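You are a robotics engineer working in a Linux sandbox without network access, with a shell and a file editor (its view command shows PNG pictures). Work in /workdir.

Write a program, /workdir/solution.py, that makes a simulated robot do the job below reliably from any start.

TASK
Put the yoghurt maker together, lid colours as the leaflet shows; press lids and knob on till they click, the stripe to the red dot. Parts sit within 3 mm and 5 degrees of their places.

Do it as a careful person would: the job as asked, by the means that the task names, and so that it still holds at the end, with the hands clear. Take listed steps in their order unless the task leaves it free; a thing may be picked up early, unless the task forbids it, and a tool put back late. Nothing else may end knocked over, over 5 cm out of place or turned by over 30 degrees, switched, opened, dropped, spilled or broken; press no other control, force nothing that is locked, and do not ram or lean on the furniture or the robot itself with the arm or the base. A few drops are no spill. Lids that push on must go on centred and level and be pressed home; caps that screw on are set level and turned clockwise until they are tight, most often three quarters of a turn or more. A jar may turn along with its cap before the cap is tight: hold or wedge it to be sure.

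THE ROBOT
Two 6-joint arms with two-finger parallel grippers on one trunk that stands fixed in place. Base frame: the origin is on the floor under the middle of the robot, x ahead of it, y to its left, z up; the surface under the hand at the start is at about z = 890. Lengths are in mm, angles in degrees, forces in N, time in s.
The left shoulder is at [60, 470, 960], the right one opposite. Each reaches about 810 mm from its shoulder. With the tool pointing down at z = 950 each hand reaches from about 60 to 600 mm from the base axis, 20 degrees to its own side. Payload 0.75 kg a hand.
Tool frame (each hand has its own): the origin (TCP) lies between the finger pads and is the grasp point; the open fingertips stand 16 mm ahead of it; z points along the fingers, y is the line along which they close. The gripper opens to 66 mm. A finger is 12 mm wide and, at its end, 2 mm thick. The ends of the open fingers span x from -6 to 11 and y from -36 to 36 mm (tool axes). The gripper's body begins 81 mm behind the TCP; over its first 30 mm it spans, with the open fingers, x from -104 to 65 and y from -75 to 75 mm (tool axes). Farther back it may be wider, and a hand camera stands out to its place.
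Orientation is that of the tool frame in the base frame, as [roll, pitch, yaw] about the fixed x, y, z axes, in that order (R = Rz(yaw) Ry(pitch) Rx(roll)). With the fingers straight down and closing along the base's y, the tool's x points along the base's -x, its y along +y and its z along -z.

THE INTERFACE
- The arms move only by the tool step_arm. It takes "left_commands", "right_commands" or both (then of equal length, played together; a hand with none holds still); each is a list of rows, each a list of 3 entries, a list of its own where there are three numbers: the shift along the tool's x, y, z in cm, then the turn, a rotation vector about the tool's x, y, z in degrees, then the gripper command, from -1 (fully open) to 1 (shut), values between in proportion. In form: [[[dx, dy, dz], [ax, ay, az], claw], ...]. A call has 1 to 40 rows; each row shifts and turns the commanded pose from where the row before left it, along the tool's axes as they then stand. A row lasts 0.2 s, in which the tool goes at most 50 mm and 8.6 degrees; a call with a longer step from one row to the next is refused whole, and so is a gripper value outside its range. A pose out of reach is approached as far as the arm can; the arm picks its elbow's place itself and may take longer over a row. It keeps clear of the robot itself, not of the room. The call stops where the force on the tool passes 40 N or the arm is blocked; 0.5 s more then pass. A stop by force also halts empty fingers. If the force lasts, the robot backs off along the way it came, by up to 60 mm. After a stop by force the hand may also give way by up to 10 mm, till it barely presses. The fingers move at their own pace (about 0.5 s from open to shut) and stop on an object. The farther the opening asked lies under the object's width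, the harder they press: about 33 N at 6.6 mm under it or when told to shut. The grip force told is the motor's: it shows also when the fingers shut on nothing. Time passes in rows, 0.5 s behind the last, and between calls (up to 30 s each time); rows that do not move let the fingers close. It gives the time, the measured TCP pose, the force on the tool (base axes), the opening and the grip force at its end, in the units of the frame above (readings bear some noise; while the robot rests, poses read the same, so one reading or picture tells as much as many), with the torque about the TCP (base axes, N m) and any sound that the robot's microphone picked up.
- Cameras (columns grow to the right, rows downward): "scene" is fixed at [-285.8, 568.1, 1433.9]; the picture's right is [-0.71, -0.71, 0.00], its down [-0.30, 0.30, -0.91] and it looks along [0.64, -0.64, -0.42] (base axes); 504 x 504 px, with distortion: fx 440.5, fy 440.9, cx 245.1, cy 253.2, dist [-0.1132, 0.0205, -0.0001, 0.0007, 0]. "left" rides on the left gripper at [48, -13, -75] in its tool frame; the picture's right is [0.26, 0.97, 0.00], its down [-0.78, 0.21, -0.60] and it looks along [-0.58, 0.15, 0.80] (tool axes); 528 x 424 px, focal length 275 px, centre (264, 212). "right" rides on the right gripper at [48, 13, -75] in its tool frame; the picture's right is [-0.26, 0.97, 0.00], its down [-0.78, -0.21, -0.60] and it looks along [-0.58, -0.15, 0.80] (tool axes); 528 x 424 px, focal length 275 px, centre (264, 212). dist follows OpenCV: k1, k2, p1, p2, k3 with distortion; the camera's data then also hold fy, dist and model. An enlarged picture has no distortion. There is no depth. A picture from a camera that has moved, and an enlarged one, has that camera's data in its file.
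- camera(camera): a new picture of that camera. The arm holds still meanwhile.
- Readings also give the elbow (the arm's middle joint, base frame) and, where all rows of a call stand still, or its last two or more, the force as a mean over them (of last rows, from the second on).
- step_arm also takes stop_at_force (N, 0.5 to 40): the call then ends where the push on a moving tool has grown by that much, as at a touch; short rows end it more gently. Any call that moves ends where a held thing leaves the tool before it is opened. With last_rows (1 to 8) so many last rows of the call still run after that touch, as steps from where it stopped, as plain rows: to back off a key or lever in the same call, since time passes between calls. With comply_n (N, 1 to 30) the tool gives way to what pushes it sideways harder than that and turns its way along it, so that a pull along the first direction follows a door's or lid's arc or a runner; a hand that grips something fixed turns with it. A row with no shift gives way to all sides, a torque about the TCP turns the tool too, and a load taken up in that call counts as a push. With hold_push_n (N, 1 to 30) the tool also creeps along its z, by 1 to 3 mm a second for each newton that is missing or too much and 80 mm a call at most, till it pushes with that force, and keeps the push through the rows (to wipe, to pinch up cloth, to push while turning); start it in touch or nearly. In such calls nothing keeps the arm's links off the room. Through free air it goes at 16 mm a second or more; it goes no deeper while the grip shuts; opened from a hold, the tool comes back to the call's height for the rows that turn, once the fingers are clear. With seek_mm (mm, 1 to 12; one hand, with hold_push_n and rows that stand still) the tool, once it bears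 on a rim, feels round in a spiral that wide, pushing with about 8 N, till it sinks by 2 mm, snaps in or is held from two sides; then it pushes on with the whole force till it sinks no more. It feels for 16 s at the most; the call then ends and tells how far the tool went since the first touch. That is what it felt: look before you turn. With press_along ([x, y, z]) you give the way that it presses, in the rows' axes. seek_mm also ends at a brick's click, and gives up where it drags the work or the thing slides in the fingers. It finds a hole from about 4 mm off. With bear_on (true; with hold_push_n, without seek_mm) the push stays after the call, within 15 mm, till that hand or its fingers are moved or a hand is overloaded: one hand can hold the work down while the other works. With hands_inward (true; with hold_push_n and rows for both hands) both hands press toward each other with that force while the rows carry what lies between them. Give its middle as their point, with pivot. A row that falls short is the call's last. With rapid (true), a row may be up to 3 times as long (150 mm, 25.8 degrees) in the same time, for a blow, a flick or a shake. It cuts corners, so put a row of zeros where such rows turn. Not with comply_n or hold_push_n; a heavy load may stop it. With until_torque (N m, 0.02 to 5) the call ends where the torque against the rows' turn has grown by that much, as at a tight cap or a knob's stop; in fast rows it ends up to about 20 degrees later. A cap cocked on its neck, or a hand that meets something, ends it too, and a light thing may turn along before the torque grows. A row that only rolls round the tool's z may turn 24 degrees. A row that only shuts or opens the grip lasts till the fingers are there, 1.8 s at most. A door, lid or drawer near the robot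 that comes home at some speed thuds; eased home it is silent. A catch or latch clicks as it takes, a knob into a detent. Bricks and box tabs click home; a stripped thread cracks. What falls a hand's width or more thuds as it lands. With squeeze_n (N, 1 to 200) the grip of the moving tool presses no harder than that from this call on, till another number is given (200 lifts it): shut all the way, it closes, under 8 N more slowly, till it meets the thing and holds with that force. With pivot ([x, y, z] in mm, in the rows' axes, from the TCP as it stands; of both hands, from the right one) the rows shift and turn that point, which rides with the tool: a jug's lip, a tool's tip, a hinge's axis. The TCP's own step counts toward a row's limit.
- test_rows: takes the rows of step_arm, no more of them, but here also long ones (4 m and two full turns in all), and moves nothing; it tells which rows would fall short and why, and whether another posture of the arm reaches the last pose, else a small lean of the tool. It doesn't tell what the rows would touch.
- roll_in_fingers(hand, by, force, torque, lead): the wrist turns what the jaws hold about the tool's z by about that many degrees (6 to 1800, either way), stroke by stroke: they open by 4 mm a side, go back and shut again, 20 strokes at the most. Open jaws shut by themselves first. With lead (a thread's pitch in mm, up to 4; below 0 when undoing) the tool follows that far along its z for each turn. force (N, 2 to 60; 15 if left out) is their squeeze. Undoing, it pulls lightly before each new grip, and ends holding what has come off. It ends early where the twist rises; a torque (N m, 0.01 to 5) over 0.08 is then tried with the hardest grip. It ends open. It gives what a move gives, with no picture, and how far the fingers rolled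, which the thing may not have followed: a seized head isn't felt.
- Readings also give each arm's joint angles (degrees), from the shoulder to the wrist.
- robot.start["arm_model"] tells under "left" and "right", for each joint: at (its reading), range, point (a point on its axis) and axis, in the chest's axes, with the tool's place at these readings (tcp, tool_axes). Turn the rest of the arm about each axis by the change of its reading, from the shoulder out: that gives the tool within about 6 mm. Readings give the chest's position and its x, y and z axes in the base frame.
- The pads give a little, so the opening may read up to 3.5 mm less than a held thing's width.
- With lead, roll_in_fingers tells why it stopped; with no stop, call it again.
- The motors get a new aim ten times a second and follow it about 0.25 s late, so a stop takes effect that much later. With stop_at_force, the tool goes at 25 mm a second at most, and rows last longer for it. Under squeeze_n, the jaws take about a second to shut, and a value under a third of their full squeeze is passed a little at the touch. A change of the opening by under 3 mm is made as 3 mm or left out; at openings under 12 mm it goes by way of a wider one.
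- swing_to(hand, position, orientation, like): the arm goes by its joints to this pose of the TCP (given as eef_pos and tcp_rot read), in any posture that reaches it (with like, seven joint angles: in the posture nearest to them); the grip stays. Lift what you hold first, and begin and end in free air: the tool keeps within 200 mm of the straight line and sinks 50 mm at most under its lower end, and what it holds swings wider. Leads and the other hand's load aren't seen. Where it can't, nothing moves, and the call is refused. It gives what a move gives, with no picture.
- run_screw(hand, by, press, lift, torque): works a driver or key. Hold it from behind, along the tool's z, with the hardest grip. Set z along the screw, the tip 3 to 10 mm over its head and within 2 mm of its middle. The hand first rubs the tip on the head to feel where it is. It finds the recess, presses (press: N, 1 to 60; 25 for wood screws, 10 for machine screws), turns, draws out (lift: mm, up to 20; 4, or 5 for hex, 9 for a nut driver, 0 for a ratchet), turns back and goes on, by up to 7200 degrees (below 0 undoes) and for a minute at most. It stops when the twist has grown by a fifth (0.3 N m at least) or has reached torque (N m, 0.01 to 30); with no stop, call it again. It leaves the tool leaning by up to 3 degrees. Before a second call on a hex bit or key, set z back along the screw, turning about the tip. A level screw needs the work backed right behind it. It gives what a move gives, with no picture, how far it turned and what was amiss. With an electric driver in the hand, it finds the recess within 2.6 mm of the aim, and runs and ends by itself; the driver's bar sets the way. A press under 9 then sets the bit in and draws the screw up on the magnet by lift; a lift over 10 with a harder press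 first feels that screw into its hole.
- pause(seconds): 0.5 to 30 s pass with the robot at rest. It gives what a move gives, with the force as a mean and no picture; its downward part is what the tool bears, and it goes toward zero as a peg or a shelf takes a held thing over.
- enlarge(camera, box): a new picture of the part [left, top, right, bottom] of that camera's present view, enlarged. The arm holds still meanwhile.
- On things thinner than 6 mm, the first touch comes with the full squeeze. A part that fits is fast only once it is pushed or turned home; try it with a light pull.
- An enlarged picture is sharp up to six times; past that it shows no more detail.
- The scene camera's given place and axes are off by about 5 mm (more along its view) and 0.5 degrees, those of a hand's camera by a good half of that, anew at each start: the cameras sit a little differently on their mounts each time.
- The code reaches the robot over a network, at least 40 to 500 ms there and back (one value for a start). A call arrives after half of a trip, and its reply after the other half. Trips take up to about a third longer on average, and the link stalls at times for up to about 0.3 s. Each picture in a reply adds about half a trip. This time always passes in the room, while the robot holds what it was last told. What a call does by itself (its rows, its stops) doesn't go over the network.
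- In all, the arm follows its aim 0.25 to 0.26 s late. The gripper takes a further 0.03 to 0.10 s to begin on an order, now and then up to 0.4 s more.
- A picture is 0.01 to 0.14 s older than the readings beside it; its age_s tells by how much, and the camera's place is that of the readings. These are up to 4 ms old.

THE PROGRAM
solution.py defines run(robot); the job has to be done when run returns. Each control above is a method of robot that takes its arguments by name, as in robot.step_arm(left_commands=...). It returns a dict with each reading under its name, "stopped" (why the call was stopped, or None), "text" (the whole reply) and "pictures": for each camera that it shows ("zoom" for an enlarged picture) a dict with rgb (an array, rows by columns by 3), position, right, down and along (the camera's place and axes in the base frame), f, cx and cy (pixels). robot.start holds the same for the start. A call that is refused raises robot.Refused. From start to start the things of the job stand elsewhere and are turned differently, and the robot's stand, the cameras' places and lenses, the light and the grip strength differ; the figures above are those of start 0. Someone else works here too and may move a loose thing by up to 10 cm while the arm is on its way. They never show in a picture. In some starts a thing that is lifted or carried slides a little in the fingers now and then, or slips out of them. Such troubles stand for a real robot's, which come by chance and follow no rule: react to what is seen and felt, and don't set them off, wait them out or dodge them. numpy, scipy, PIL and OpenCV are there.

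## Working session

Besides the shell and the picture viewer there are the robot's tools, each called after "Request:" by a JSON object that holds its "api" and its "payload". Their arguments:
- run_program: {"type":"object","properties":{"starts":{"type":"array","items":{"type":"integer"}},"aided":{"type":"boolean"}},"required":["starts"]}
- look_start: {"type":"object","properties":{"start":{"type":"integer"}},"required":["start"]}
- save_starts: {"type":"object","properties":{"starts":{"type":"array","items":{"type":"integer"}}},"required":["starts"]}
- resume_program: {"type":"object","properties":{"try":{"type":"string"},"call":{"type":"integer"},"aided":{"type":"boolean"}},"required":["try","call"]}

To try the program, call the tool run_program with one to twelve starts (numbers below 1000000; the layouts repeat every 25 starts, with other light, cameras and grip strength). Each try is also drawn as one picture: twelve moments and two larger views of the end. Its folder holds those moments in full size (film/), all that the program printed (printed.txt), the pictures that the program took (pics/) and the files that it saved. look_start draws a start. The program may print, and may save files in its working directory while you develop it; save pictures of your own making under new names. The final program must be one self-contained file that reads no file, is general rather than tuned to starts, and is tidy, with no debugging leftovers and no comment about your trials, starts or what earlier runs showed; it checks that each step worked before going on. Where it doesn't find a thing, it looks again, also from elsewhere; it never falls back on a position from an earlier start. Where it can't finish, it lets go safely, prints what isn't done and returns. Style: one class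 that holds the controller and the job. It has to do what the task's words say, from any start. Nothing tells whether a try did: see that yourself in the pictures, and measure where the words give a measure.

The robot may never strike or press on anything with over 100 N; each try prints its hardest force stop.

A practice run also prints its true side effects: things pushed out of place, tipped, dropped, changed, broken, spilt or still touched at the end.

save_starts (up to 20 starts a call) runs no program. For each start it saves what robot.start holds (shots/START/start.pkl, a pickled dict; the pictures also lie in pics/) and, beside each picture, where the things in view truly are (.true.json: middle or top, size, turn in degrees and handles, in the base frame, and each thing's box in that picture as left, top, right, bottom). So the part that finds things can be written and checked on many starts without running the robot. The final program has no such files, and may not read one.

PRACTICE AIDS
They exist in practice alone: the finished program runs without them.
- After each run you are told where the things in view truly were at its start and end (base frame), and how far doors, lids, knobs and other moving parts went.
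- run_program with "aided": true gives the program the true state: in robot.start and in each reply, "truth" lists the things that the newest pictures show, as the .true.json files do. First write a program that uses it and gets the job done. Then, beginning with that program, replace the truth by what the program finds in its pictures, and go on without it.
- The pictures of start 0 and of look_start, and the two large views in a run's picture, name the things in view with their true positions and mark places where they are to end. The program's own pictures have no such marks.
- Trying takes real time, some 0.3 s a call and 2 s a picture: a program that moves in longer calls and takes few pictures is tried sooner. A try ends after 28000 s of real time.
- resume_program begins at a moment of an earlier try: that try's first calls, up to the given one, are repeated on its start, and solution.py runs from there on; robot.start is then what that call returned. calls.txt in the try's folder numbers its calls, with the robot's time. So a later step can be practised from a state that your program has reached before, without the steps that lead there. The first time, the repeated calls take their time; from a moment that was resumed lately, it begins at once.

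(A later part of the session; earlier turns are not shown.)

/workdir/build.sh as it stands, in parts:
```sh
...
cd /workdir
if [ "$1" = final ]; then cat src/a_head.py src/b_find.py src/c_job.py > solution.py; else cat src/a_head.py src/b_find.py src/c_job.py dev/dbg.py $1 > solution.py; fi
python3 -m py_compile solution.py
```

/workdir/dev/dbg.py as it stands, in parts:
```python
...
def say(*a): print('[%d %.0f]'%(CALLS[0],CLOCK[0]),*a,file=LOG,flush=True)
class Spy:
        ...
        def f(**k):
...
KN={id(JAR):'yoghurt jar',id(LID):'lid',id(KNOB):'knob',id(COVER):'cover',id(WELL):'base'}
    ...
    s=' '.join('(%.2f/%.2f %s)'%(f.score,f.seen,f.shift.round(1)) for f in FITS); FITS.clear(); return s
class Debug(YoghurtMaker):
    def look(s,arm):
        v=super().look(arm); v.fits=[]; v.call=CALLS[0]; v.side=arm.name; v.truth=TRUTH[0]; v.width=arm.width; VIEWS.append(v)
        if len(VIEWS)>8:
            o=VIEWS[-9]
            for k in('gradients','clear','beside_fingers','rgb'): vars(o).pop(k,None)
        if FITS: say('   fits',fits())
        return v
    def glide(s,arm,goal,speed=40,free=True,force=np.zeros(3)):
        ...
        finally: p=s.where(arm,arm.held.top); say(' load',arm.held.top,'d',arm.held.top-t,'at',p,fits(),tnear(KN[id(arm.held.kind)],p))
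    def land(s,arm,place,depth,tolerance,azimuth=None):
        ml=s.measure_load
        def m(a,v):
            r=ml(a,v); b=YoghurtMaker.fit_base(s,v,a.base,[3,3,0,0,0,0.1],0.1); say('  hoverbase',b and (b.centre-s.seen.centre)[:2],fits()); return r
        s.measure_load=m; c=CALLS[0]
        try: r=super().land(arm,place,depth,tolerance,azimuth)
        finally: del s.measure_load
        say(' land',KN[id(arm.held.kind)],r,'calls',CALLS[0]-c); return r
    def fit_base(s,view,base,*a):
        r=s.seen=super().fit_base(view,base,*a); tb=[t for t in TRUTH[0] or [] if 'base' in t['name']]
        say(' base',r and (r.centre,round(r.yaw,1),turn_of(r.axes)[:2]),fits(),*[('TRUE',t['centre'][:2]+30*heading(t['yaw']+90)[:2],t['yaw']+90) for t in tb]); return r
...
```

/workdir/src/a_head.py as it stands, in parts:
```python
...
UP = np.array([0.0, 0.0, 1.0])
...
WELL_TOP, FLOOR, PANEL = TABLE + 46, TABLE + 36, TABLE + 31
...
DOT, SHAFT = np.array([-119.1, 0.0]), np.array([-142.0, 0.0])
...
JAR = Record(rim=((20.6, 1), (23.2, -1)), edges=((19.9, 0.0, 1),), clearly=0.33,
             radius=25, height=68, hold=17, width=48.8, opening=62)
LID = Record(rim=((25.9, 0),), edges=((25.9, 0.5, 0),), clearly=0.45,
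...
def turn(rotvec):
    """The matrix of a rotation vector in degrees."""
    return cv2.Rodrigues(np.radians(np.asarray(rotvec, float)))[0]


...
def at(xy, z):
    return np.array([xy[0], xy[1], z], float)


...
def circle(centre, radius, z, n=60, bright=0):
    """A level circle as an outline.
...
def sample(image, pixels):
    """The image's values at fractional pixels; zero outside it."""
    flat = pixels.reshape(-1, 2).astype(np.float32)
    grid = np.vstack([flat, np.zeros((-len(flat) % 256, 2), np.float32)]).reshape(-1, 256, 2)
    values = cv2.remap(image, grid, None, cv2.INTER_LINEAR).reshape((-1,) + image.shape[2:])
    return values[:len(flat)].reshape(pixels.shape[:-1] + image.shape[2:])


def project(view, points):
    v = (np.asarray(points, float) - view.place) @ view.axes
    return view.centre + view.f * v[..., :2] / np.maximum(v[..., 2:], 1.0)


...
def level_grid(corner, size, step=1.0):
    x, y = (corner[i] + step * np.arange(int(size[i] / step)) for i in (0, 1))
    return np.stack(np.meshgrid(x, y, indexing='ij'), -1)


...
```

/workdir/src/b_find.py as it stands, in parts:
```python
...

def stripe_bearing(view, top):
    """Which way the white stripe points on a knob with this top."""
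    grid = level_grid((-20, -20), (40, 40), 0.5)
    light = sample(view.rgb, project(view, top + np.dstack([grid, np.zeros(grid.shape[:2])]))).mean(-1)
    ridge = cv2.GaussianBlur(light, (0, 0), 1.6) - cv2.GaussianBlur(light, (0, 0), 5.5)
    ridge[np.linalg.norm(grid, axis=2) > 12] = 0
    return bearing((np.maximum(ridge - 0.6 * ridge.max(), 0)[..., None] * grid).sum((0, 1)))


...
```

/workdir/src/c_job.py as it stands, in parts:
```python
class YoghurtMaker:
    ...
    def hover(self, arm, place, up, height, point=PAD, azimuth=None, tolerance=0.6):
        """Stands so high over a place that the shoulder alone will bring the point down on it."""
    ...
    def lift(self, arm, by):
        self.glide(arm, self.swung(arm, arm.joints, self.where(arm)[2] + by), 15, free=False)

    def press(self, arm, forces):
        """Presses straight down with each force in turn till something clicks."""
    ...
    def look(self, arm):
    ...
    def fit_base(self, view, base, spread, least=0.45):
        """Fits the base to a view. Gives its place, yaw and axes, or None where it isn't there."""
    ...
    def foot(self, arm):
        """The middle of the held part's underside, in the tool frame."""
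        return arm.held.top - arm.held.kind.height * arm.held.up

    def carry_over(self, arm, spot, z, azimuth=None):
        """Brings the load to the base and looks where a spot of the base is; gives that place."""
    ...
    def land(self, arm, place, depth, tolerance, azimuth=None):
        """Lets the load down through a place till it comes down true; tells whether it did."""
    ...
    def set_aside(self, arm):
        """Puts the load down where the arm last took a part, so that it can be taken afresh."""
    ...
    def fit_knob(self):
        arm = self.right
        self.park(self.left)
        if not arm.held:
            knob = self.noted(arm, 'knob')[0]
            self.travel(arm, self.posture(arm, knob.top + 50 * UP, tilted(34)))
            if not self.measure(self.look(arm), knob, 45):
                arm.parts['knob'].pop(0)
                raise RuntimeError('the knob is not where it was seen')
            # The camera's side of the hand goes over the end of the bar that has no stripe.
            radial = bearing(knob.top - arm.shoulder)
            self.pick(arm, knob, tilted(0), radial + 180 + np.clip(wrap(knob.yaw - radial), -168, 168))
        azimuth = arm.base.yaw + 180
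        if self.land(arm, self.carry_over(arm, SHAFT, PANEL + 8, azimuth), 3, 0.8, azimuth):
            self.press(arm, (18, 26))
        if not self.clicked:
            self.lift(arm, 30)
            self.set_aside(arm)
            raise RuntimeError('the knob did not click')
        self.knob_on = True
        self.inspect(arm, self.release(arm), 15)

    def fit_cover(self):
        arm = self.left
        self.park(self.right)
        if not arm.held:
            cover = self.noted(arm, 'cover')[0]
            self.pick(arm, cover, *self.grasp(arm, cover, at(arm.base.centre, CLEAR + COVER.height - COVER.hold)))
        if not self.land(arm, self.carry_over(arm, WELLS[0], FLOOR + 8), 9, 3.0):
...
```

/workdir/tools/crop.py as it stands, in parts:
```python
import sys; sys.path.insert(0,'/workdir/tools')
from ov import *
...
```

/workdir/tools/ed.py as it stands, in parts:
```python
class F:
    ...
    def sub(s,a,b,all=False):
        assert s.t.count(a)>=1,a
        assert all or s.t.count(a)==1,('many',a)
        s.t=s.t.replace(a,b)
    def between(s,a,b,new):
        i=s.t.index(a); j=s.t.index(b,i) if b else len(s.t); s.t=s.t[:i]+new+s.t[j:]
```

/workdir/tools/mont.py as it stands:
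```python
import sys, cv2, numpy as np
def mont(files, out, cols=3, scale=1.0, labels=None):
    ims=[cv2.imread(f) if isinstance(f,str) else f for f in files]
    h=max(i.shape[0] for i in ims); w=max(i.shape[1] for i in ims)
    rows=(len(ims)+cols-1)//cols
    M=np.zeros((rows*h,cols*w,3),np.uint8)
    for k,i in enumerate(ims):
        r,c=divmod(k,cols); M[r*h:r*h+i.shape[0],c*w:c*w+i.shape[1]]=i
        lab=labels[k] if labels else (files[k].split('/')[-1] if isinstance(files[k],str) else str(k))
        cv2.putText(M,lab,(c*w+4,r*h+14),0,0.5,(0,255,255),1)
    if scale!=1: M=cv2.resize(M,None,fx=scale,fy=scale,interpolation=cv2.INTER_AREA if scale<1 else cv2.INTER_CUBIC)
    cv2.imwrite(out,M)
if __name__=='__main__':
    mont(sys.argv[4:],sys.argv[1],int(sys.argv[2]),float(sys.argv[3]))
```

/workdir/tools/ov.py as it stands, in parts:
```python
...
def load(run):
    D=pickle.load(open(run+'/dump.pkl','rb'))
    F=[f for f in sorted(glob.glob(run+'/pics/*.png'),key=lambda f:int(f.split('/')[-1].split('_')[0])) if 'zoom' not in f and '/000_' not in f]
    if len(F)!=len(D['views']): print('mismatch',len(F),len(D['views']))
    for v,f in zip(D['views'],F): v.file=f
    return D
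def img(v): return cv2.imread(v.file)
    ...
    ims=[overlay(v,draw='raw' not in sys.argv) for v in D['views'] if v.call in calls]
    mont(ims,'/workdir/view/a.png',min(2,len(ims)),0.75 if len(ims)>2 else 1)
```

```bash
cd /workdir && grep -h -o "tilt [0-9]* *$" runs/026_start?/log.txt | sort | uniq -c; grep -B3 -A3 "hover \[ *7[0-9][0-9]" runs/026_start5/log.txt | cut -c1-170; cat > /tmp/e3.py <<'EOF'
import sys; sys.path.insert(0,'/workdir/tools')
from ed import F
with F('src/b_find.py') as f:
    f.sub("def stripe_bearing(",'''def drift_of_print(before, after, shaft, yaw):
    """How far the lettering round the shaft seems to have moved from one view to another."""
    step, most, inks = 0.25, 4, []
    for view, margin in ((before, 0), (after, most)):
        grid = level_grid((-30 - margin, -44 - margin), (44 + 2 * margin, 88 + 2 * margin), step)
        pixels = project(view, shaft + grid @ turn([0, 0, yaw])[:, :2].T)
        light = np.log(sample(view.rgb, pixels).mean(-1) + 12).astype(np.float32)
        ink = np.maximum(cv2.morphologyEx(light, cv2.MORPH_BLACKHAT, np.ones((13, 13))) - 0.1, 0)
        inks.append(ink * cv2.erode(sample(view.clear, pixels), np.ones((9, 9))))
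    match = cv2.matchTemplate(inks[1], inks[0], cv2.TM_CCORR_NORMED)
    drift = np.array(np.unravel_index(match.argmax(), match.shape)) * step - most
    return turn([0, 0, yaw])[:, :2] @ drift * (match.max() > 0.4)


def stripe_bearing(''')
with F('src/c_job.py') as f:
    f.between("        azimuth = arm.base.yaw + 180\n","        self.knob_on = True\n",'''        azimuth = arm.base.yaw + 180
        entry = self.carry_over(arm, SHAFT, PANEL + 8, azimuth)
        # Close over the shaft the knob hides it, but the lettering round it stays in sight.
        from_afar = self.look(arm)
        self.hover(arm, entry, arm.held.up, 12, self.foot(arm), azimuth)
        entry += drift_of_print(from_afar, self.look(arm), entry - 8 * UP, arm.base.yaw)
        for aside in ((0, 0), (1.5, 0), (-1.5, 0), (0, 1.5), (0, -1.5)):
            if self.land(arm, entry + at(aside, 0), 3, 0.9, azimuth):
                self.press(arm, (18, 26))
                if self.clicked:
                    break
                self.lift(arm, 14)
        else:
            self.set_aside(arm)
            raise RuntimeError('the knob did not click')
''')
with F('src/a_head.py') as f:
    f.sub("hold=17, width=48.8","hold=24, width=48.8")
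with F('dev/dbg.py') as f:
    f.between("    def land(s,","    def fit_base(s,","""    def land(s,arm,place,depth,tolerance,azimuth=None):
        c=CALLS[0]; r=super().land(arm,place,depth,tolerance,azimuth); say(' land',KN[id(arm.held.kind)],r,'calls',CALLS[0]-c); return r
""")
    f.sub("class Debug(","""_dp=drift_of_print
def drift_of_print(*a):
    r=_dp(*a); say(' drift',r); return r
class Debug(""")
EOF
python3 /tmp/e3.py && ./build.sh; python3 tools/crop.py 2>/dev/null; ls runs/026_start5/film | head -20
```

```text
     38 tilt 0 
      3 tilt 1 
      1 tilt 33 
    276 tilt 34 
     11 tilt 35 
      2 tilt 40 
      8 tilt 42 
[206 380] == jar 4
[209 388]  measure yoghurt jar True [ 748.95 -405.42  961.89] d [ 4.95  2.58 -0.11] (0.63/1.00 [ 0.9  0.6 -0.1]) TRUE ghurt jar [751.0, -400.0] yaw -136.0 tilt 0 z [890.0
[211 390]  measure yoghurt jar True [ 749.17 -404.83  961.64] d [ 0.22  0.58 -0.25] (0.46/1.00 [ 0.2  1.6 -0.3]) TRUE ghurt jar [751.0, -400.0] yaw -136.0 tilt 0 z [890.0
[214 395]  hover [ 749.17 -404.83  944.64] calls 3 miss [-0.89 -0.29] h 34.7 tilt 34 
[215 398]  lower right none calls 1 above -4.3 miss [-1.4  -0.02] F [-21.3, -0.1, -2.3]
[216 400]  grip 47.9 moved [ 0.1  0.  -0.3]
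[220 410]  load [12.28  0.75  1.11] d [-3.22  0.75  6.48] at [ 369.48 -110.74 1084.84] (0.72/0.85 [ 1.1  0.4 -7.2]) (0.72/0.85 [ 1.1  0.4 -7.2]) (0.72/0.85 [ 1.1  0.4 -7.
00_0s.png
01_42s.png
02_85s.png
03_144s.png
04_203s.png
05_284s.png
06_393s.png
07_545s.png
08_712s.png
09_878s.png
10_1025s.png
11_1171s.png
```

View /workdir/runs/026_start5/film.png

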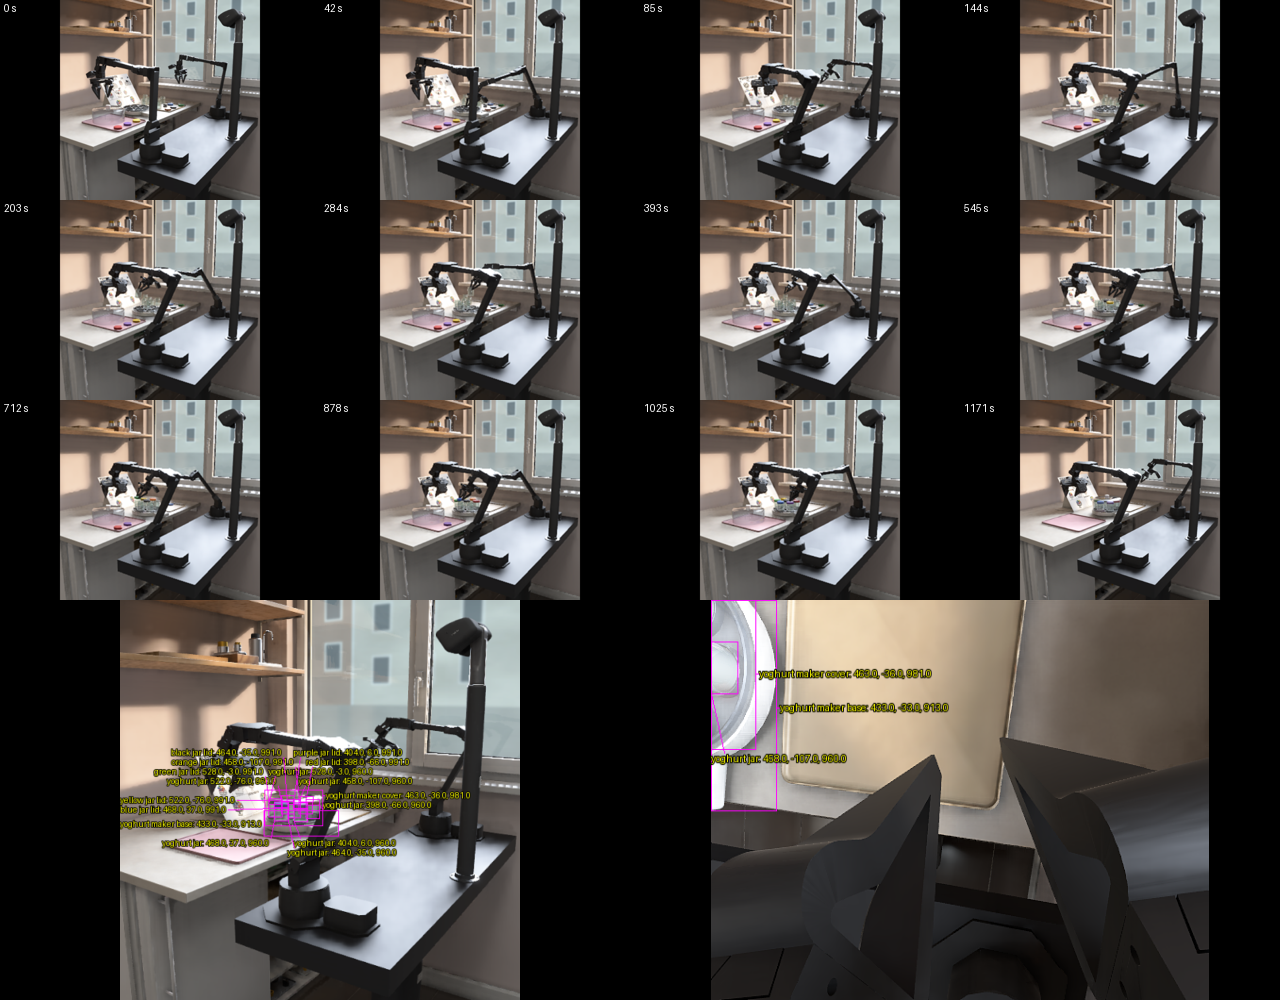

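Request:
{"api": "run_program", "payload": {"starts": [0,6,7,8,9,10,11,12], "aided": true}}

```text
start 0: the program ran to its end; ended at 922 s after 486 calls; force stops 0; side effects: none; picture: runs/027_start0/film.png
truly, at the start (base frame, mm): yoghurt maker base middle [533.0, -65.0, 913.0], turned -89.0 degrees; yoghurt jar middle [625.0, -265.0, 928.0], turned -90.0 degrees; yoghurt jar middle [625.0, -350.0, 928.0], turned -90.0 degrees; yoghurt jar middle [637.0, -437.0, 928.0], turned -36.0 degrees; yoghurt jar middle [545.0, -265.0, 928.0], turned -90.0 degrees; yoghurt jar middle [545.0, -350.0, 928.0], turned -90.0 degrees; yoghurt jar middle [544.0, -460.0, 928.0], turned -179.0 degrees; yoghurt jar middle [465.0, -265.0, 928.0], turned -90.0 degrees; yoghurt maker cover middle [552.0, 242.0, 948.0], turned -85.0 degrees; red jar lid middle [374.0, 316.0, 900.0], turned -85.0 degrees; orange jar lid middle [385.0, -265.0, 900.0], turned -90.0 degrees; yellow jar lid middle [391.0, 136.0, 900.0], turned -85.0 degrees; green jar lid middle [366.0, -426.0, 900.0], turned 35.0 degrees; blue jar lid middle [468.0, -461.0, 900.0], turned 67.0 degrees; purple jar lid middle [392.0, 218.0, 900.0], turned -113.0 degrees; black jar lid middle [385.0, -350.0, 900.0], turned -90.0 degrees
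truly, at the end (base frame, mm): yoghurt maker base middle [451.0, -59.0, 913.0], turned -88.0 degrees; yoghurt jar middle [420.0, -95.0, 960.0], turned -62.0 degrees; yoghurt jar middle [418.0, -25.0, 960.0], turned -53.0 degrees; yoghurt jar middle [483.0, -130.0, 960.0], turned -1.0 degrees; yoghurt jar middle [545.0, -92.0, 960.0], turned -75.0 degrees; yoghurt jar middle [478.0, 13.0, 960.0], turned -55.0 degrees; yoghurt jar middle [542.0, -20.0, 960.0], turned -138.0 degrees; yoghurt jar middle [481.0, -58.0, 960.0], turned -75.0 degrees; yoghurt maker cover middle [552.0, 242.0, 948.0], turned -85.0 degrees; red jar lid middle [420.0, -95.0, 991.0], turned -108.0 degrees; orange jar lid middle [483.0, -130.0, 991.0], turned -85.0 degrees; yellow jar lid middle [545.0, -92.0, 991.0], turned -128.0 degrees; green jar lid middle [542.0, -20.0, 991.0], turned 45.0 degrees; blue jar lid middle [472.0, -460.0, 900.0], turned 68.0 degrees; black jar lid middle [481.0, -58.0, 991.0], turned -78.0 degrees; timer knob middle [464.0, -360.0, 906.0], turned -57.0 degrees
the blue lid: the fingers met something on their way down
the blue lid: the fingers met something on their way down
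the blue lid: the fingers met something on their way down
the blue lid: the fingers met something on their way down
the blue lid: the fingers met something on their way down
the blue lid: the fingers met something on their way down
the blue lid: the fingers met something on their way down
the blue lid: the fingers met something on their way down
gave up on the blue lid
Not fitted: 2 of the lids, the knob, the cover

start 6: the program ran to its end; ended at 1190 s after 616 calls; force stops 0; side effects: none; picture: runs/027_start6/film.png
truly, at the start (base frame, mm): yoghurt maker base middle [485.0, -7.0, 913.0], turned -84.0 degrees; yoghurt jar middle [625.0, -215.0, 928.0], turned -90.0 degrees; yoghurt jar middle [641.0, -304.0, 928.0], turned 37.0 degrees; yoghurt jar middle [631.0, -410.0, 928.0], turned 45.0 degrees; yoghurt jar middle [530.0, -201.0, 928.0], turned -2.0 degrees; yoghurt jar middle [545.0, -300.0, 928.0], turned -90.0 degrees; yoghurt jar middle [545.0, -385.0, 928.0], turned -90.0 degrees; yoghurt jar middle [465.0, -215.0, 928.0], turned -90.0 degrees; yoghurt maker cover middle [540.0, 284.0, 948.0], turned -89.0 degrees; red jar lid middle [368.0, 371.0, 900.0], turned -89.0 degrees; orange jar lid middle [385.0, -215.0, 900.0], turned -90.0 degrees; yellow jar lid middle [371.0, 191.0, 900.0], turned -89.0 degrees; green jar lid middle [385.0, -385.0, 900.0], turned -90.0 degrees; blue jar lid middle [465.0, -385.0, 900.0], turned -90.0 degrees; purple jar lid middle [349.0, 267.0, 900.0], turned -46.0 degrees; black jar lid middle [393.0, -308.0, 900.0], turned -19.0 degrees
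truly, at the end (base frame, mm): yoghurt maker base middle [416.0, -33.0, 913.0], turned -84.0 degrees; yoghurt jar middle [388.0, -72.0, 960.0], turned -63.0 degrees; yoghurt jar middle [454.0, -101.0, 960.0], turned 64.0 degrees; yoghurt jar middle [380.0, 0.0, 960.0], turned 95.0 degrees; yoghurt jar middle [512.0, -58.0, 960.0], turned 11.0 degrees; yoghurt jar middle [438.0, 43.0, 960.0], turned -55.0 degrees; yoghurt jar middle [504.0, 14.0, 960.0], turned -51.0 degrees; yoghurt maker cover middle [447.0, -30.0, 981.0], turned -120.0 degrees; red jar lid middle [388.0, -72.0, 991.0], turned -114.0 degrees; orange jar lid middle [454.0, -101.0, 991.0], turned -79.0 degrees; yellow jar lid middle [512.0, -58.0, 991.0], turned -127.0 degrees; green jar lid middle [504.0, 14.0, 991.0], turned -75.0 degrees; blue jar lid middle [438.0, 43.0, 991.0], turned -68.0 degrees; purple jar lid middle [380.0, 0.0, 991.0], turned -68.0 degrees; black jar lid middle [446.0, -30.0, 991.0], turned -3.0 degrees; beige draining tray middle [505.0, -300.0, 895.0], turned -90.0 degrees
The yoghurt maker is put together.

start 7: the program ran to its end; ended at 656 s after 418 calls; force stops 1, the hardest at 40 N; side effects: ym jar2 is still touched; picture: runs/027_start7/film.png
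truly, at the start (base frame, mm): yoghurt maker base middle [464.0, -16.0, 913.0], turned -88.0 degrees; yoghurt jar middle [625.0, -215.0, 928.0], turned -90.0 degrees; yoghurt jar middle [625.0, -300.0, 928.0], turned -90.0 degrees; yoghurt jar middle [784.0, -423.0, 924.0], turned 87.0 degrees; yoghurt jar middle [545.0, -215.0, 928.0], turned -90.0 degrees; yoghurt jar middle [548.0, -318.0, 928.0], turned 96.0 degrees; yoghurt jar middle [545.0, -385.0, 928.0], turned -90.0 degrees; yoghurt jar middle [465.0, -215.0, 928.0], turned -90.0 degrees; yoghurt maker cover middle [546.0, 271.0, 948.0], turned -87.0 degrees; red jar lid middle [362.0, 353.0, 900.0], turned 120.0 degrees; orange jar lid middle [385.0, -215.0, 900.0], turned -90.0 degrees; green jar lid middle [385.0, -385.0, 900.0], turned -90.0 degrees; blue jar lid middle [465.0, -385.0, 900.0], turned -90.0 degrees; purple jar lid middle [377.0, 261.0, 900.0], turned -87.0 degrees; black jar lid middle [385.0, -300.0, 900.0], turned -90.0 degrees; timer knob middle [447.0, -303.0, 906.0], turned 169.0 degrees
truly, at the end (base frame, mm): yoghurt maker base middle [432.0, -37.0, 913.0], turned -87.0 degrees; yoghurt jar middle [465.0, -107.0, 960.0], turned -73.0 degrees; yoghurt jar middle [396.0, -4.0, 960.0], turned -52.0 degrees; yoghurt jar middle [365.0, -119.0, 1050.0], turned 122.0 degrees; yoghurt jar middle [525.0, -67.0, 960.0], turned -76.0 degrees; yoghurt jar middle [457.0, 37.0, 960.0], turned 131.0 degrees; yoghurt jar middle [521.0, 4.0, 960.0], turned -53.0 degrees; yoghurt jar middle [461.0, -36.0, 960.0], turned -74.0 degrees; yoghurt maker cover middle [546.0, 271.0, 948.0], turned -87.0 degrees; red jar lid middle [362.0, 353.0, 900.0], turned 120.0 degrees; orange jar lid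 middle [385.0, -215.0, 900.0], turned -90.0 degrees; yellow jar lid middle [382.0, 171.0, 900.0], turned -87.0 degrees; green jar lid middle [385.0, -385.0, 900.0], turned -90.0 degrees; blue jar lid middle [465.0, -385.0, 900.0], turned -90.0 degrees; purple jar lid middle [377.0, 261.0, 900.0], turned -87.0 degrees; black jar lid middle [385.0, -300.0, 900.0], turned -90.0 degrees
jar 4: the place is beyond the reach of the right arm
jar 4: the right arm stopped: stopped in row 10 (right hand): the force on the tool passed its limit at 40 N (the readings are from after the stop); the commanded pose is now the measured one
jar 4: the part is not seen in the fingers
jar 4: the part is not seen in the fingers
jar 4: the part is not seen in the fingers
jar 4: the part is not seen in the fingers
jar 4: the part is not seen in the fingers
jar 4: the part is not seen in the fingers
gave up on jar 4
Not fitted: 1 of the jars, 7 of the lids, the knob, the cover

start 8: the program ran to its end; ended at 1771 s after 1136 calls; force stops 1, the hardest at 40 N; side effects: none; picture: runs/027_start8/film.png
truly, at the start (base frame, mm): yoghurt maker base middle [491.0, -56.0, 913.0], turned -96.0 degrees; yoghurt jar middle [625.0, -265.0, 928.0], turned -90.0 degrees; yoghurt jar middle [625.0, -350.0, 928.0], turned -90.0 degrees; yoghurt jar middle [761.0, -458.0, 924.0], turned -74.0 degrees; yoghurt jar middle [545.0, -265.0, 928.0], turned -90.0 degrees; yoghurt jar middle [545.0, -350.0, 928.0], turned -90.0 degrees; yoghurt jar middle [545.0, -435.0, 928.0], turned -90.0 degrees; yoghurt jar middle [465.0, -265.0, 928.0], turned -90.0 degrees; yoghurt maker cover middle [555.0, 230.0, 948.0], turned -90.0 degrees; red jar lid middle [385.0, 320.0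, 900.0], turned -90.0 degrees; orange jar lid middle [385.0, -265.0, 900.0], turned -90.0 degrees; yellow jar lid middle [385.0, 140.0, 900.0], turned -90.0 degrees; green jar lid middle [385.0, -435.0, 900.0], turned -90.0 degrees; blue jar lid middle [465.0, -435.0, 900.0], turned -90.0 degrees; purple jar lid middle [395.0, 215.0, 900.0], turned -103.0 degrees; black jar lid middle [385.0, -350.0, 900.0], turned -90.0 degrees
truly, at the end (base frame, mm): yoghurt maker base middle [456.0, -58.0, 913.0], turned -95.0 degrees; yoghurt jar middle [480.0, -132.0, 960.0], turned -70.0 degrees; yoghurt jar middle [427.0, -20.0, 960.0], turned -51.0 degrees; yoghurt jar middle [420.0, -91.0, 960.0], turned -27.0 degrees; yoghurt jar middle [544.0, -102.0, 960.0], turned -75.0 degrees; yoghurt jar middle [491.0, 11.0, 960.0], turned -55.0 degrees; yoghurt jar middle [550.0, -30.0, 960.0], turned -52.0 degrees; yoghurt jar middle [485.0, -60.0, 960.0], turned -69.0 degrees; yoghurt maker cover middle [555.0, 230.0, 948.0], turned -90.0 degrees; red jar lid middle [420.0, -91.0, 991.0], turned -113.0 degrees; orange jar lid middle [480.0, -132.0, 991.0], turned -82.0 degrees; yellow jar lid middle [544.0, -102.0, 991.0], turned -135.0 degrees; green jar lid middle [550.0, -30.0, 991.0], turned -81.0 degrees; blue jar lid middle [491.0, 11.0, 991.0], turned -76.0 degrees; purple jar lid middle [427.0, -20.0, 991.0], turned -122.0 degrees; black jar lid middle [485.0, -60.0, 991.0], turned -78.0 degrees
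the blue lid: the lid did not come down on the middle of its jar
the blue lid: the lid did not come down on the middle of its jar
the knob: the part is not where it was seen
the knob: the part is not where it was seen
the knob: the knob did not click
the knob: the part is not where it was seen
the knob: the part is not where it was seen
the knob: the part is not where it was seen
the knob: the part is not where it was seen
the knob: the part is not where it was seen
gave up on the knob
Not fitted: the knob, the cover

start 9: the program ran to its end; ended at 755 s after 445 calls; force stops 0; side effects: none; picture: runs/027_start9/film.png
truly, at the start (base frame, mm): yoghurt maker base middle [515.0, -13.0, 913.0], turned -90.0 degrees; yoghurt jar middle [625.0, -215.0, 928.0], turned -90.0 degrees; yoghurt jar middle [615.0, -288.0, 928.0], turned 20.0 degrees; yoghurt jar middle [782.0, -406.0, 924.0], turned -131.0 degrees; yoghurt jar middle [533.0, -205.0, 928.0], turned 176.0 degrees; yoghurt jar middle [545.0, -300.0, 928.0], turned -90.0 degrees; yoghurt jar middle [545.0, -385.0, 928.0], turned -90.0 degrees; yoghurt jar middle [465.0, -215.0, 928.0], turned -90.0 degrees; yoghurt maker cover middle [544.0, 275.0, 948.0], turned -88.0 degrees; red jar lid middle [371.0, 359.0, 900.0], turned -88.0 degrees; orange jar lid middle [385.0, -215.0, 900.0], turned -90.0 degrees; yellow jar lid middle [377.0, 179.0, 900.0], turned -88.0 degrees; green jar lid middle [385.0, -385.0, 900.0], turned -90.0 degrees; blue jar lid middle [465.0, -385.0, 900.0], turned -90.0 degrees; purple jar lid middle [374.0, 269.0, 900.0], turned -88.0 degrees; black jar lid middle [370.0, -286.0, 900.0], turned -167.0 degrees
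truly, at the end (base frame, mm): yoghurt maker base middle [437.0, -38.0, 913.0], turned -87.0 degrees; yoghurt jar middle [404.0, -5.0, 960.0], turned -61.0 degrees; yoghurt jar middle [539.0, -259.0, 919.0], turned 68.0 degrees; yoghurt jar middle [472.0, -107.0, 960.0], turned -97.0 degrees; yoghurt jar middle [532.0, -68.0, 960.0], turned -173.0 degrees; yoghurt jar middle [464.0, 35.0, 960.0], turned -58.0 degrees; yoghurt jar middle [527.0, 3.0, 960.0], turned -55.0 degrees; yoghurt jar middle [468.0, -37.0, 960.0], turned -75.0 degrees; yoghurt maker cover middle [544.0, 275.0, 948.0], turned -88.0 degrees; red jar lid middle [371.0, 359.0, 900.0], turned -88.0 degrees; orange jar lid middle [385.0, -215.0, 900.0], turned -90.0 degrees; yellow jar lid middle [377.0, 179.0, 900.0], turned -88.0 degrees; green jar lid middle [385.0, -385.0, 900.0], turned -90.0 degrees; blue jar lid middle [465.0, -385.0, 900.0], turned -90.0 degrees; purple jar lid middle [374.0, 269.0, 900.0], turned -88.0 degrees; black jar lid middle [370.0, -286.0, 900.0], turned -167.0 degrees
jar 3: the right arm stopped: stopped in row 8 (right hand): the held thing left the tool; the commanded pose is now the measured one
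jar 3: the part is not where it was seen
jar 3: the part is not where it was seen
jar 5: the place is beyond the reach of the right arm
jar 4: no jar is in sight
jar 4: no jar is in sight
jar 4: no jar is in sight
jar 4: no jar is in sight
jar 4: the part is not where it was seen
jar 4: no jar is in sight
jar 4: no jar is in sight
jar 4: the part is not where it was seen
gave up on jar 4
Not fitted: 1 of the jars, 7 of the lids, the knob, the cover

start 10: the program ran to its end; ended at 1263 s after 650 calls; force stops 0; side effects: none; picture: runs/027_start10/film.png
truly, at the start (base frame, mm): yoghurt maker base middle [571.0, -70.0, 913.0], turned -93.0 degrees; yoghurt jar middle [675.0, -265.0, 928.0], turned -90.0 degrees; yoghurt jar middle [665.0, -339.0, 928.0], turned -106.0 degrees; yoghurt jar middle [677.0, -455.0, 928.0], turned -113.0 degrees; yoghurt jar middle [595.0, -265.0, 928.0], turned -90.0 degrees; yoghurt jar middle [595.0, -350.0, 928.0], turned -90.0 degrees; yoghurt jar middle [595.0, -435.0, 928.0], turned -90.0 degrees; yoghurt jar middle [515.0, -265.0, 928.0], turned -90.0 degrees; yoghurt maker cover middle [597.0, 213.0, 948.0], turned -91.0 degrees; red jar lid middle [428.0, 305.0, 900.0], turned -91.0 degrees; orange jar lid middle [435.0, -265.0, 900.0], turned -90.0 degrees; yellow jar lid middle [426.0, 125.0, 900.0], turned -91.0 degrees; green jar lid middle [435.0, -435.0, 900.0], turned -90.0 degrees; blue jar lid middle [515.0, -435.0, 900.0], turned -90.0 degrees; purple jar lid middle [436.0, 199.0, 900.0], turned 30.0 degrees; black jar lid middle [435.0, -350.0, 900.0], turned -90.0 degrees
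truly, at the end (base frame, mm): yoghurt maker base middle [452.0, -55.0, 913.0], turned -87.0 degrees; yoghurt jar middle [421.0, -93.0, 960.0], turned -62.0 degrees; yoghurt jar middle [485.0, -125.0, 960.0], turned -79.0 degrees; yoghurt jar middle [418.0, -20.0, 960.0], turned -63.0 degrees; yoghurt jar middle [546.0, -87.0, 960.0], turned -71.0 degrees; yoghurt jar middle [478.0, 18.0, 960.0], turned -53.0 degrees; yoghurt jar middle [542.0, -15.0, 960.0], turned -50.0 degrees; yoghurt jar middle [482.0, -53.0, 960.0], turned -70.0 degrees; yoghurt maker cover middle [481.0, -55.0, 981.0], turned -117.0 degrees; red jar lid middle [421.0, -93.0, 991.0], turned -118.0 degrees; orange jar lid middle [485.0, -125.0, 991.0], turned -84.0 degrees; yellow jar lid middle [546.0, -87.0, 991.0], turned -126.0 degrees; green jar lid middle [542.0, -15.0, 991.0], turned -67.0 degrees; blue jar lid middle [478.0, 18.0, 991.0], turned -74.0 degrees; purple jar lid middle [418.0, -20.0, 991.0], turned 8.0 degrees; black jar lid middle [482.0, -53.0, 991.0], turned -79.0 degrees
The yoghurt maker is put together.

start 11: the program ran to its end; ended at 1082 s after 599 calls; force stops 0; side effects: none; picture: runs/027_start11/film.png
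truly, at the start (base frame, mm): yoghurt maker base middle [506.0, -63.0, 913.0], turned -94.0 degrees; yoghurt jar middle [615.0, -265.0, 928.0], turned -91.0 degrees; yoghurt jar middle [613.0, -350.0, 928.0], turned -91.0 degrees; yoghurt jar middle [801.0, -434.0, 924.0], turned 37.0 degrees; yoghurt jar middle [535.0, -263.0, 928.0], turned -91.0 degrees; yoghurt jar middle [533.0, -348.0, 928.0], turned -91.0 degrees; yoghurt jar middle [532.0, -433.0, 928.0], turned -91.0 degrees; yoghurt jar middle [460.0, -236.0, 928.0], turned -179.0 degrees; yoghurt maker cover middle [547.0, 223.0, 948.0], turned -92.0 degrees; red jar lid middle [380.0, 320.0, 900.0], turned -92.0 degrees; orange jar lid middle [375.0, -261.0, 900.0], turned -91.0 degrees; yellow jar lid middle [374.0, 140.0, 900.0], turned -92.0 degrees; green jar lid middle [372.0, -431.0, 900.0], turned -91.0 degrees; blue jar lid middle [452.0, -432.0, 900.0], turned -91.0 degrees; purple jar lid middle [377.0, 230.0, 900.0], turned -92.0 degrees; black jar lid middle [387.0, -342.0, 900.0], turned 128.0 degrees
truly, at the end (base frame, mm): yoghurt maker base middle [453.0, -52.0, 913.0], turned -88.0 degrees; yoghurt jar middle [485.0, -122.0, 960.0], turned -72.0 degrees; yoghurt jar middle [419.0, -17.0, 960.0], turned -51.0 degrees; yoghurt jar middle [421.0, -88.0, 960.0], turned 82.0 degrees; yoghurt jar middle [546.0, -85.0, 960.0], turned -75.0 degrees; yoghurt jar middle [480.0, 21.0, 960.0], turned -57.0 degrees; yoghurt jar middle [544.0, -14.0, 960.0], turned -52.0 degrees; yoghurt jar middle [483.0, -52.0, 960.0], turned -165.0 degrees; yoghurt maker cover middle [484.0, -52.0, 981.0], turned -116.0 degrees; red jar lid middle [421.0, -88.0, 991.0], turned -114.0 degrees; orange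 jar lid middle [485.0, -122.0, 991.0], turned -94.0 degrees; yellow jar lid middle [546.0, -85.0, 991.0], turned -134.0 degrees; green jar lid middle [544.0, -14.0, 991.0], turned -81.0 degrees; blue jar lid middle [480.0, 21.0, 991.0], turned -75.0 degrees; purple jar lid middle [419.0, -17.0, 991.0], turned -113.0 degrees; black jar lid middle [483.0, -52.0, 991.0], turned 140.0 degrees
jar 4: the place is beyond the reach of the right arm
The yoghurt maker is put together.

start 12: the program ran to its end; ended at 1004 s after 518 calls; force stops 7, the hardest at 40 N; side effects: ym jar2 is still touched; picture: runs/027_start12/film.png
truly, at the start (base frame, mm): yoghurt maker base middle [469.0, -14.0, 913.0], turned -96.0 degrees; yoghurt jar middle [625.0, -215.0, 928.0], turned -90.0 degrees; yoghurt jar middle [642.0, -291.0, 928.0], turned 98.0 degrees; yoghurt jar middle [775.0, -388.0, 924.0], turned -16.0 degrees; yoghurt jar middle [545.0, -215.0, 928.0], turned -90.0 degrees; yoghurt jar middle [545.0, -300.0, 928.0], turned -90.0 degrees; yoghurt jar middle [545.0, -385.0, 928.0], turned -90.0 degrees; yoghurt jar middle [463.0, -203.0, 928.0], turned 126.0 degrees; yoghurt maker cover middle [537.0, 289.0, 948.0], turned -88.0 degrees; red jar lid middle [363.0, 372.0, 900.0], turned -88.0 degrees; orange jar lid middle [385.0, -215.0, 900.0], turned -90.0 degrees; yellow jar lid middle [370.0, 192.0, 900.0], turned -88.0 degrees; green jar lid middle [376.0, -410.0, 900.0], turned 90.0 degrees; blue jar lid middle [465.0, -385.0, 900.0], turned -90.0 degrees; purple jar lid middle [370.0, 292.0, 900.0], turned 98.0 degrees; black jar lid middle [385.0, -300.0, 900.0], turned -90.0 degrees
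truly, at the end (base frame, mm): yoghurt maker base middle [429.0, -36.0, 913.0], turned -95.0 degrees; yoghurt jar middle [453.0, -110.0, 960.0], turned -62.0 degrees; yoghurt jar middle [399.0, 2.0, 960.0], turned 134.0 degrees; yoghurt jar middle [391.0, -57.0, 1038.0], turned 32.0 degrees; yoghurt jar middle [518.0, -80.0, 960.0], turned -77.0 degrees; yoghurt jar middle [465.0, 33.0, 960.0], turned -58.0 degrees; yoghurt jar middle [524.0, -7.0, 960.0], turned -54.0 degrees; yoghurt jar middle [458.0, -38.0, 960.0], turned 141.0 degrees; yoghurt maker cover middle [537.0, 289.0, 948.0], turned -88.0 degrees; red jar lid middle [363.0, 372.0, 900.0], turned -88.0 degrees; orange jar lid middle [385.0, -215.0, 900.0], turned -90.0 degrees; yellow jar lid middle [370.0, 192.0, 900.0], turned -88.0 degrees; green jar lid middle [376.0, -410.0, 900.0], turned 90.0 degrees; blue jar lid middle [465.0, -385.0, 900.0], turned -90.0 degrees; purple jar lid middle [370.0, 292.0, 900.0], turned 98.0 degrees; black jar lid middle [385.0, -300.0, 900.0], turned -90.0 degrees
jar 5: the right arm stopped: stopped in row 7 (right hand): the held thing left the tool; the commanded pose is now the measured one
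jar 4: the place is beyond the reach of the right arm
jar 4: the right arm stopped: stopped in row 9 (right hand): the force on the tool passed its limit at 40 N (the readings are from after the stop); the commanded pose is now the measured one
jar 4: the right arm stopped: stopped in row 8 (right hand): the force on the tool passed its limit at 40 N (the readings are from after the stop); the commanded pose is now the measured one
jar 4: the right arm stopped: stopped in row 11 (right hand): the force on the tool passed its limit at 40 N (the readings are from after the stop); the commanded pose is now the measured one
jar 4: the right arm stopped: stopped in row 9 (right hand): the force on the tool passed its limit at 40 N (the readings are from after the stop); the commanded pose is now the measured one
jar 4: the right arm stopped: stopped in row 9 (right hand): the force on the tool passed its limit at 40 N (the readings are from after the stop); the commanded pose is now the measured one
jar 4: the right arm stopped: stopped in row 10 (right hand): the force on the tool passed its limit at 40 N (the readings are from after the stop); the commanded pose is now the measured one
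jar 4: the right arm stopped: stopped in row 9 (right hand): the force on the tool passed its limit at 40 N (the readings are from after the stop); the commanded pose is now the measured one
gave up on jar 4
Not fitted: 1 of the jars, 7 of the lids, the knob, the cover
```

```bash
cd /workdir && cat > tools/lg.sh <<'EOF'
#!/bin/sh
# lg.sh RUN from to
awk -v a=$2 -v b=$3 '{split(substr($1,2),x," "); c=x[1]+0; if(c>=a&&c<=b) print}' /workdir/runs/$1/log.txt | sed -E 's/\(([0-9.]+)\/[0-9.]+ \[[^]]*\]\)/\1/g; s/array//g; s/yoghurt |ghurt //g; s/; the commanded.*//; s/ +/ /g' | cut -c1-${4:-170}
EOF
chmod +x tools/lg.sh; grep -n -E "left the tool" runs/027*/log.txt | grep TEXT | cut -c1-120; tools/lg.sh 027_start9 126 142; echo; tools/lg.sh 027_start12 176 232 | grep -E "grip|TEXT|NEWP|load|== "
```

```text
runs/027_start12/log.txt:121:[197 398]   TEXT step_arm ['stopped in row 7 (right hand): the held thing left the tool; th
runs/027_start9/log.txt:108:[183 310]   TEXT step_arm ['stopped in row 8 (right hand): the held thing left the tool; the
[127 220] hover [ 543.21 -305.97 938.03] calls 2 miss [-0.75 -0.6 ] h 37.6 tilt 34 
[129 225] lower right none calls 2 above 1.0 miss [-0.74 -0.16] F [-4.3, -0.2, 2.8]
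[130 226] grip 47.5 moved [ 0.03 0.23 -0.29]
[134 234] load [11.89 1.11 -0.8 ] d [-4.21 1.11 6.19] at [ 429.01 -13.95 1077.75] 0.63 0.63 0.63 TRUE jar [429.0, -6.0] yaw -57.0 tilt 1 z [1011.0, 1081.0]
[134 234] base (([467.16, -44.77, 936. ]), 3.8, ([ 0., -0.])) 0.74 ('TRUE', ([466.96, -36.43]), 3.0)
[139 242] hover [462.42 27.07 933. ] calls 5 miss [-0.01 -0.53] h 11.4 tilt 34 
[140 242] load [11.96 0.89 -0.11] d [ 0.08 -0.23 0.69] at [ 462.62 26.91 1011.9 ] 0.62 0.62 0.62 TRUE jar [463.0, 34.0] yaw -58.0 tilt 1 z [947.0, 1016.0]
[142 246] lower right jar calls 2 above 1.3 miss [1.06 1.63] F [-1.1, -1.2, 4.5]
[142 246] land jar True calls 8
[142 246] release foot [463.47 28.7 923.27]

[181 365] load [15.88 0.7 -4.58] d [0.19 0.04 0. ] at [ 402.37 -0.34 1012.71] 0.80 0.80 0.80 TRUE jar [398.0, 1.0] yaw 134.0 tilt 1 z [947.0, 1017.0]
[187 376] == jar 5
[195 393] grip 48.3 moved [ 0.29 -0.21 -1.23]
[197 398] #NEWPLACE jar [633.0, -219.0, 928.0] -81.0 0
[197 398] TEXT step_arm ['stopped in row 7 (right hand): the held thing left the tool
[219 443] grip 48.1 moved [ 0.2 0.1 -0. ]
[223 451] load [14.19 0.76 -5.46] d [-0.67 0.76 3.12] at [ 414.92 -150.11 1084.77] 0.78 0.78 0.78 TRUE jar [411.0, -149.0] yaw -62.0 tilt 1 z [1018.0, 1087.0]
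[227 458] load [14.37 0.72 -5.74] d [ 0.17 -0.04 -0.27] at [ 454.84 -112.75 1013.72] 0.79 0.79 0.79 TRUE jar [451.0, -111.0] yaw -62.0 tilt 1 z [947.0, 1017.0]
```

```bash
cd /workdir && grep -A16 "beyond the reach" runs/027_start7/log.txt | head -1 | cut -c1-20; sed -n '/== jar 4/,$p' runs/027_start7/log.txt | head -20 | sed -E 's/\(([0-9.]+)\/[0-9.]+ \[[^]]*\]\)/\1/g; s/array//g; s/yoghurt |ghurt //g; s/; the commanded.*//; s/ +/ /g' | cut -c1-200
```

```text
[300 488] !! SETBACK
[228 373] == jar 4
[231 380] measure jar True [ 779.97 -432.69 961.89] d [ 3.97 -1.69 -0.11] 0.40 TRUE jar [784.0, -423.0] yaw 87.0 tilt 0 z [890.0, 958.0]
[233 381] measure jar True [ 779.99 -433.35 961.83] d [ 0.02 -0.66 -0.06] 0.34 TRUE jar [784.0, -423.0] yaw 87.0 tilt 0 z [890.0, 958.0]
[234 383] hover [ 779.99 -433.35 937.83] calls 1 miss [ 0.28 -0.9 ] h 42.7 tilt 42 
[235 386] lower right none calls 1 above -3.8 miss [ 0.62 -0.72] F [8.8, -0.2, 4.9]
[236 388] grip 48.6 moved [-0.22 -1.13 -0.14]
[240 398] load [17.24 2.54 -7. ] d [-3.91 2.54 1.86] at [ 372.23 -125.62 1085.18] 0.26 0.49 0.48 TRUE jar [369.0, -115.0] yaw 132.0 tilt 1 z [1011.0, 1080.0]
[240 398] base (([465.5 , -39.97, 936. ]), 3.9, ([-0., 0.])) 0.74 ('TRUE', ([460.93, -34.91]), 4.0)
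[245 406] hover [405.76 -80.15 933. ] calls 5 miss [-0.17 -0.47] h 10.5 tilt 41 
[246 406] load [ 18.2 3.48 -10.43] d [ 0.95 0.94 -3.43] at [ 404.1 -82.68 1014.76] 0.49 0.47 0.46 TRUE jar [401.0, -70.0] yaw 132.0 tilt 1 z [939.0, 1008.0]
[251 413] hover [405.76 -80.15 933. ] calls 5 miss [-0.21 0.08] h 12.0 tilt 41 
[252 413] load [ 19.02 4.63 -14.05] d [ 0.82 1.15 -3.62] at [ 404.43 -82.69 1016.22] 0.46 0.46 0.46 TRUE jar [401.0, -68.0] yaw 132.0 tilt 1 z [937.0, 1006.0]
[258 421] hover [405.76 -80.15 933. ] calls 6 miss [0.5 0.29] h 13.4 tilt 41 
[259 421] load [ 19.69 5.87 -16.23] d [ 0.68 1.24 -2.18] at [ 405.55 -82.01 1016.42] 0.42 0.42 0.42 TRUE jar [402.0, -66.0] yaw 131.0 tilt 1 z [935.0, 1005.0]
[265 430] hover [405.76 -80.15 933. ] calls 6 miss [1.86 0.68] h 15.6 tilt 41 
[266 430] load [ 19.65 5.84 -17.44] d [-0.05 -0.02 -1.21] at [ 405.33 -80.87 1017.43] 0.41 0.40 0.40 TRUE jar [403.0, -64.0] yaw 131.0 tilt 0 z [936.0, 1004.0]
[268 435] lower right jar calls 2 above 26.9 miss [6.67 7.38] F [-7.8, -11.1, 19.5]
[275 446] hover [405.76 -80.15 933. ] calls 6 miss [1.33 1.11] h 16.1 tilt 41 
[276 446] load [ 20.31 6.53 -18.7 ] d [ 0.66 0.69 -1.26] at [ 405.48 -80.31 1018.33] 0.46 0.45 0.41 TRUE jar [403.0, -63.0] yaw 131.0 tilt 0 z [936.0, 1004.0]
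[278 451] lower right jar calls 2 above 27.9 miss [9.57 9.42] F [-10.4, -11.0, 22.1]
```

```bash
cd /workdir && cat > tools/ov3.py <<'EOF'
import sys; sys.path.insert(0,'/workdir/tools')
from ov import *
# ov3.py RUN:call,call ... [raw] : plain size overlays, three in a row
ims=[]
for a in sys.argv[1:]:
    if ':' not in a: continue
    run,calls=a.split(':'); D=load('/workdir/runs/'+run)
    for c in calls.split(','):
        v=[v for v in D['views'] if v.call==int(c)][0]; im=img(v)
        cols=[(0,0,255),(0,255,0),(255,0,0),(0,255,255),(255,0,255),(255,255,0)]
        if 'raw' not in sys.argv:
            for i,(p,s,pl,ax) in enumerate(v.fits):
                for q in project(Record(**{**vars(v),'place':pl,'axes':ax}),p): cv2.circle(im,tuple(q.round().astype(int)),0 if len(p)>100 else 1,cols[i%6],-1)
        cv2.putText(im,run[-3:]+':'+c,(30,20),0,0.6,(0,0,255),2); ims.append(im)
mont(ims,'/workdir/view/a.png',min(3,len(ims)),1)
EOF
python3 tools/ov3.py 027_start7:233,240,246 027_start9:134 027_start12:181,227
```

```text
(no output)
```

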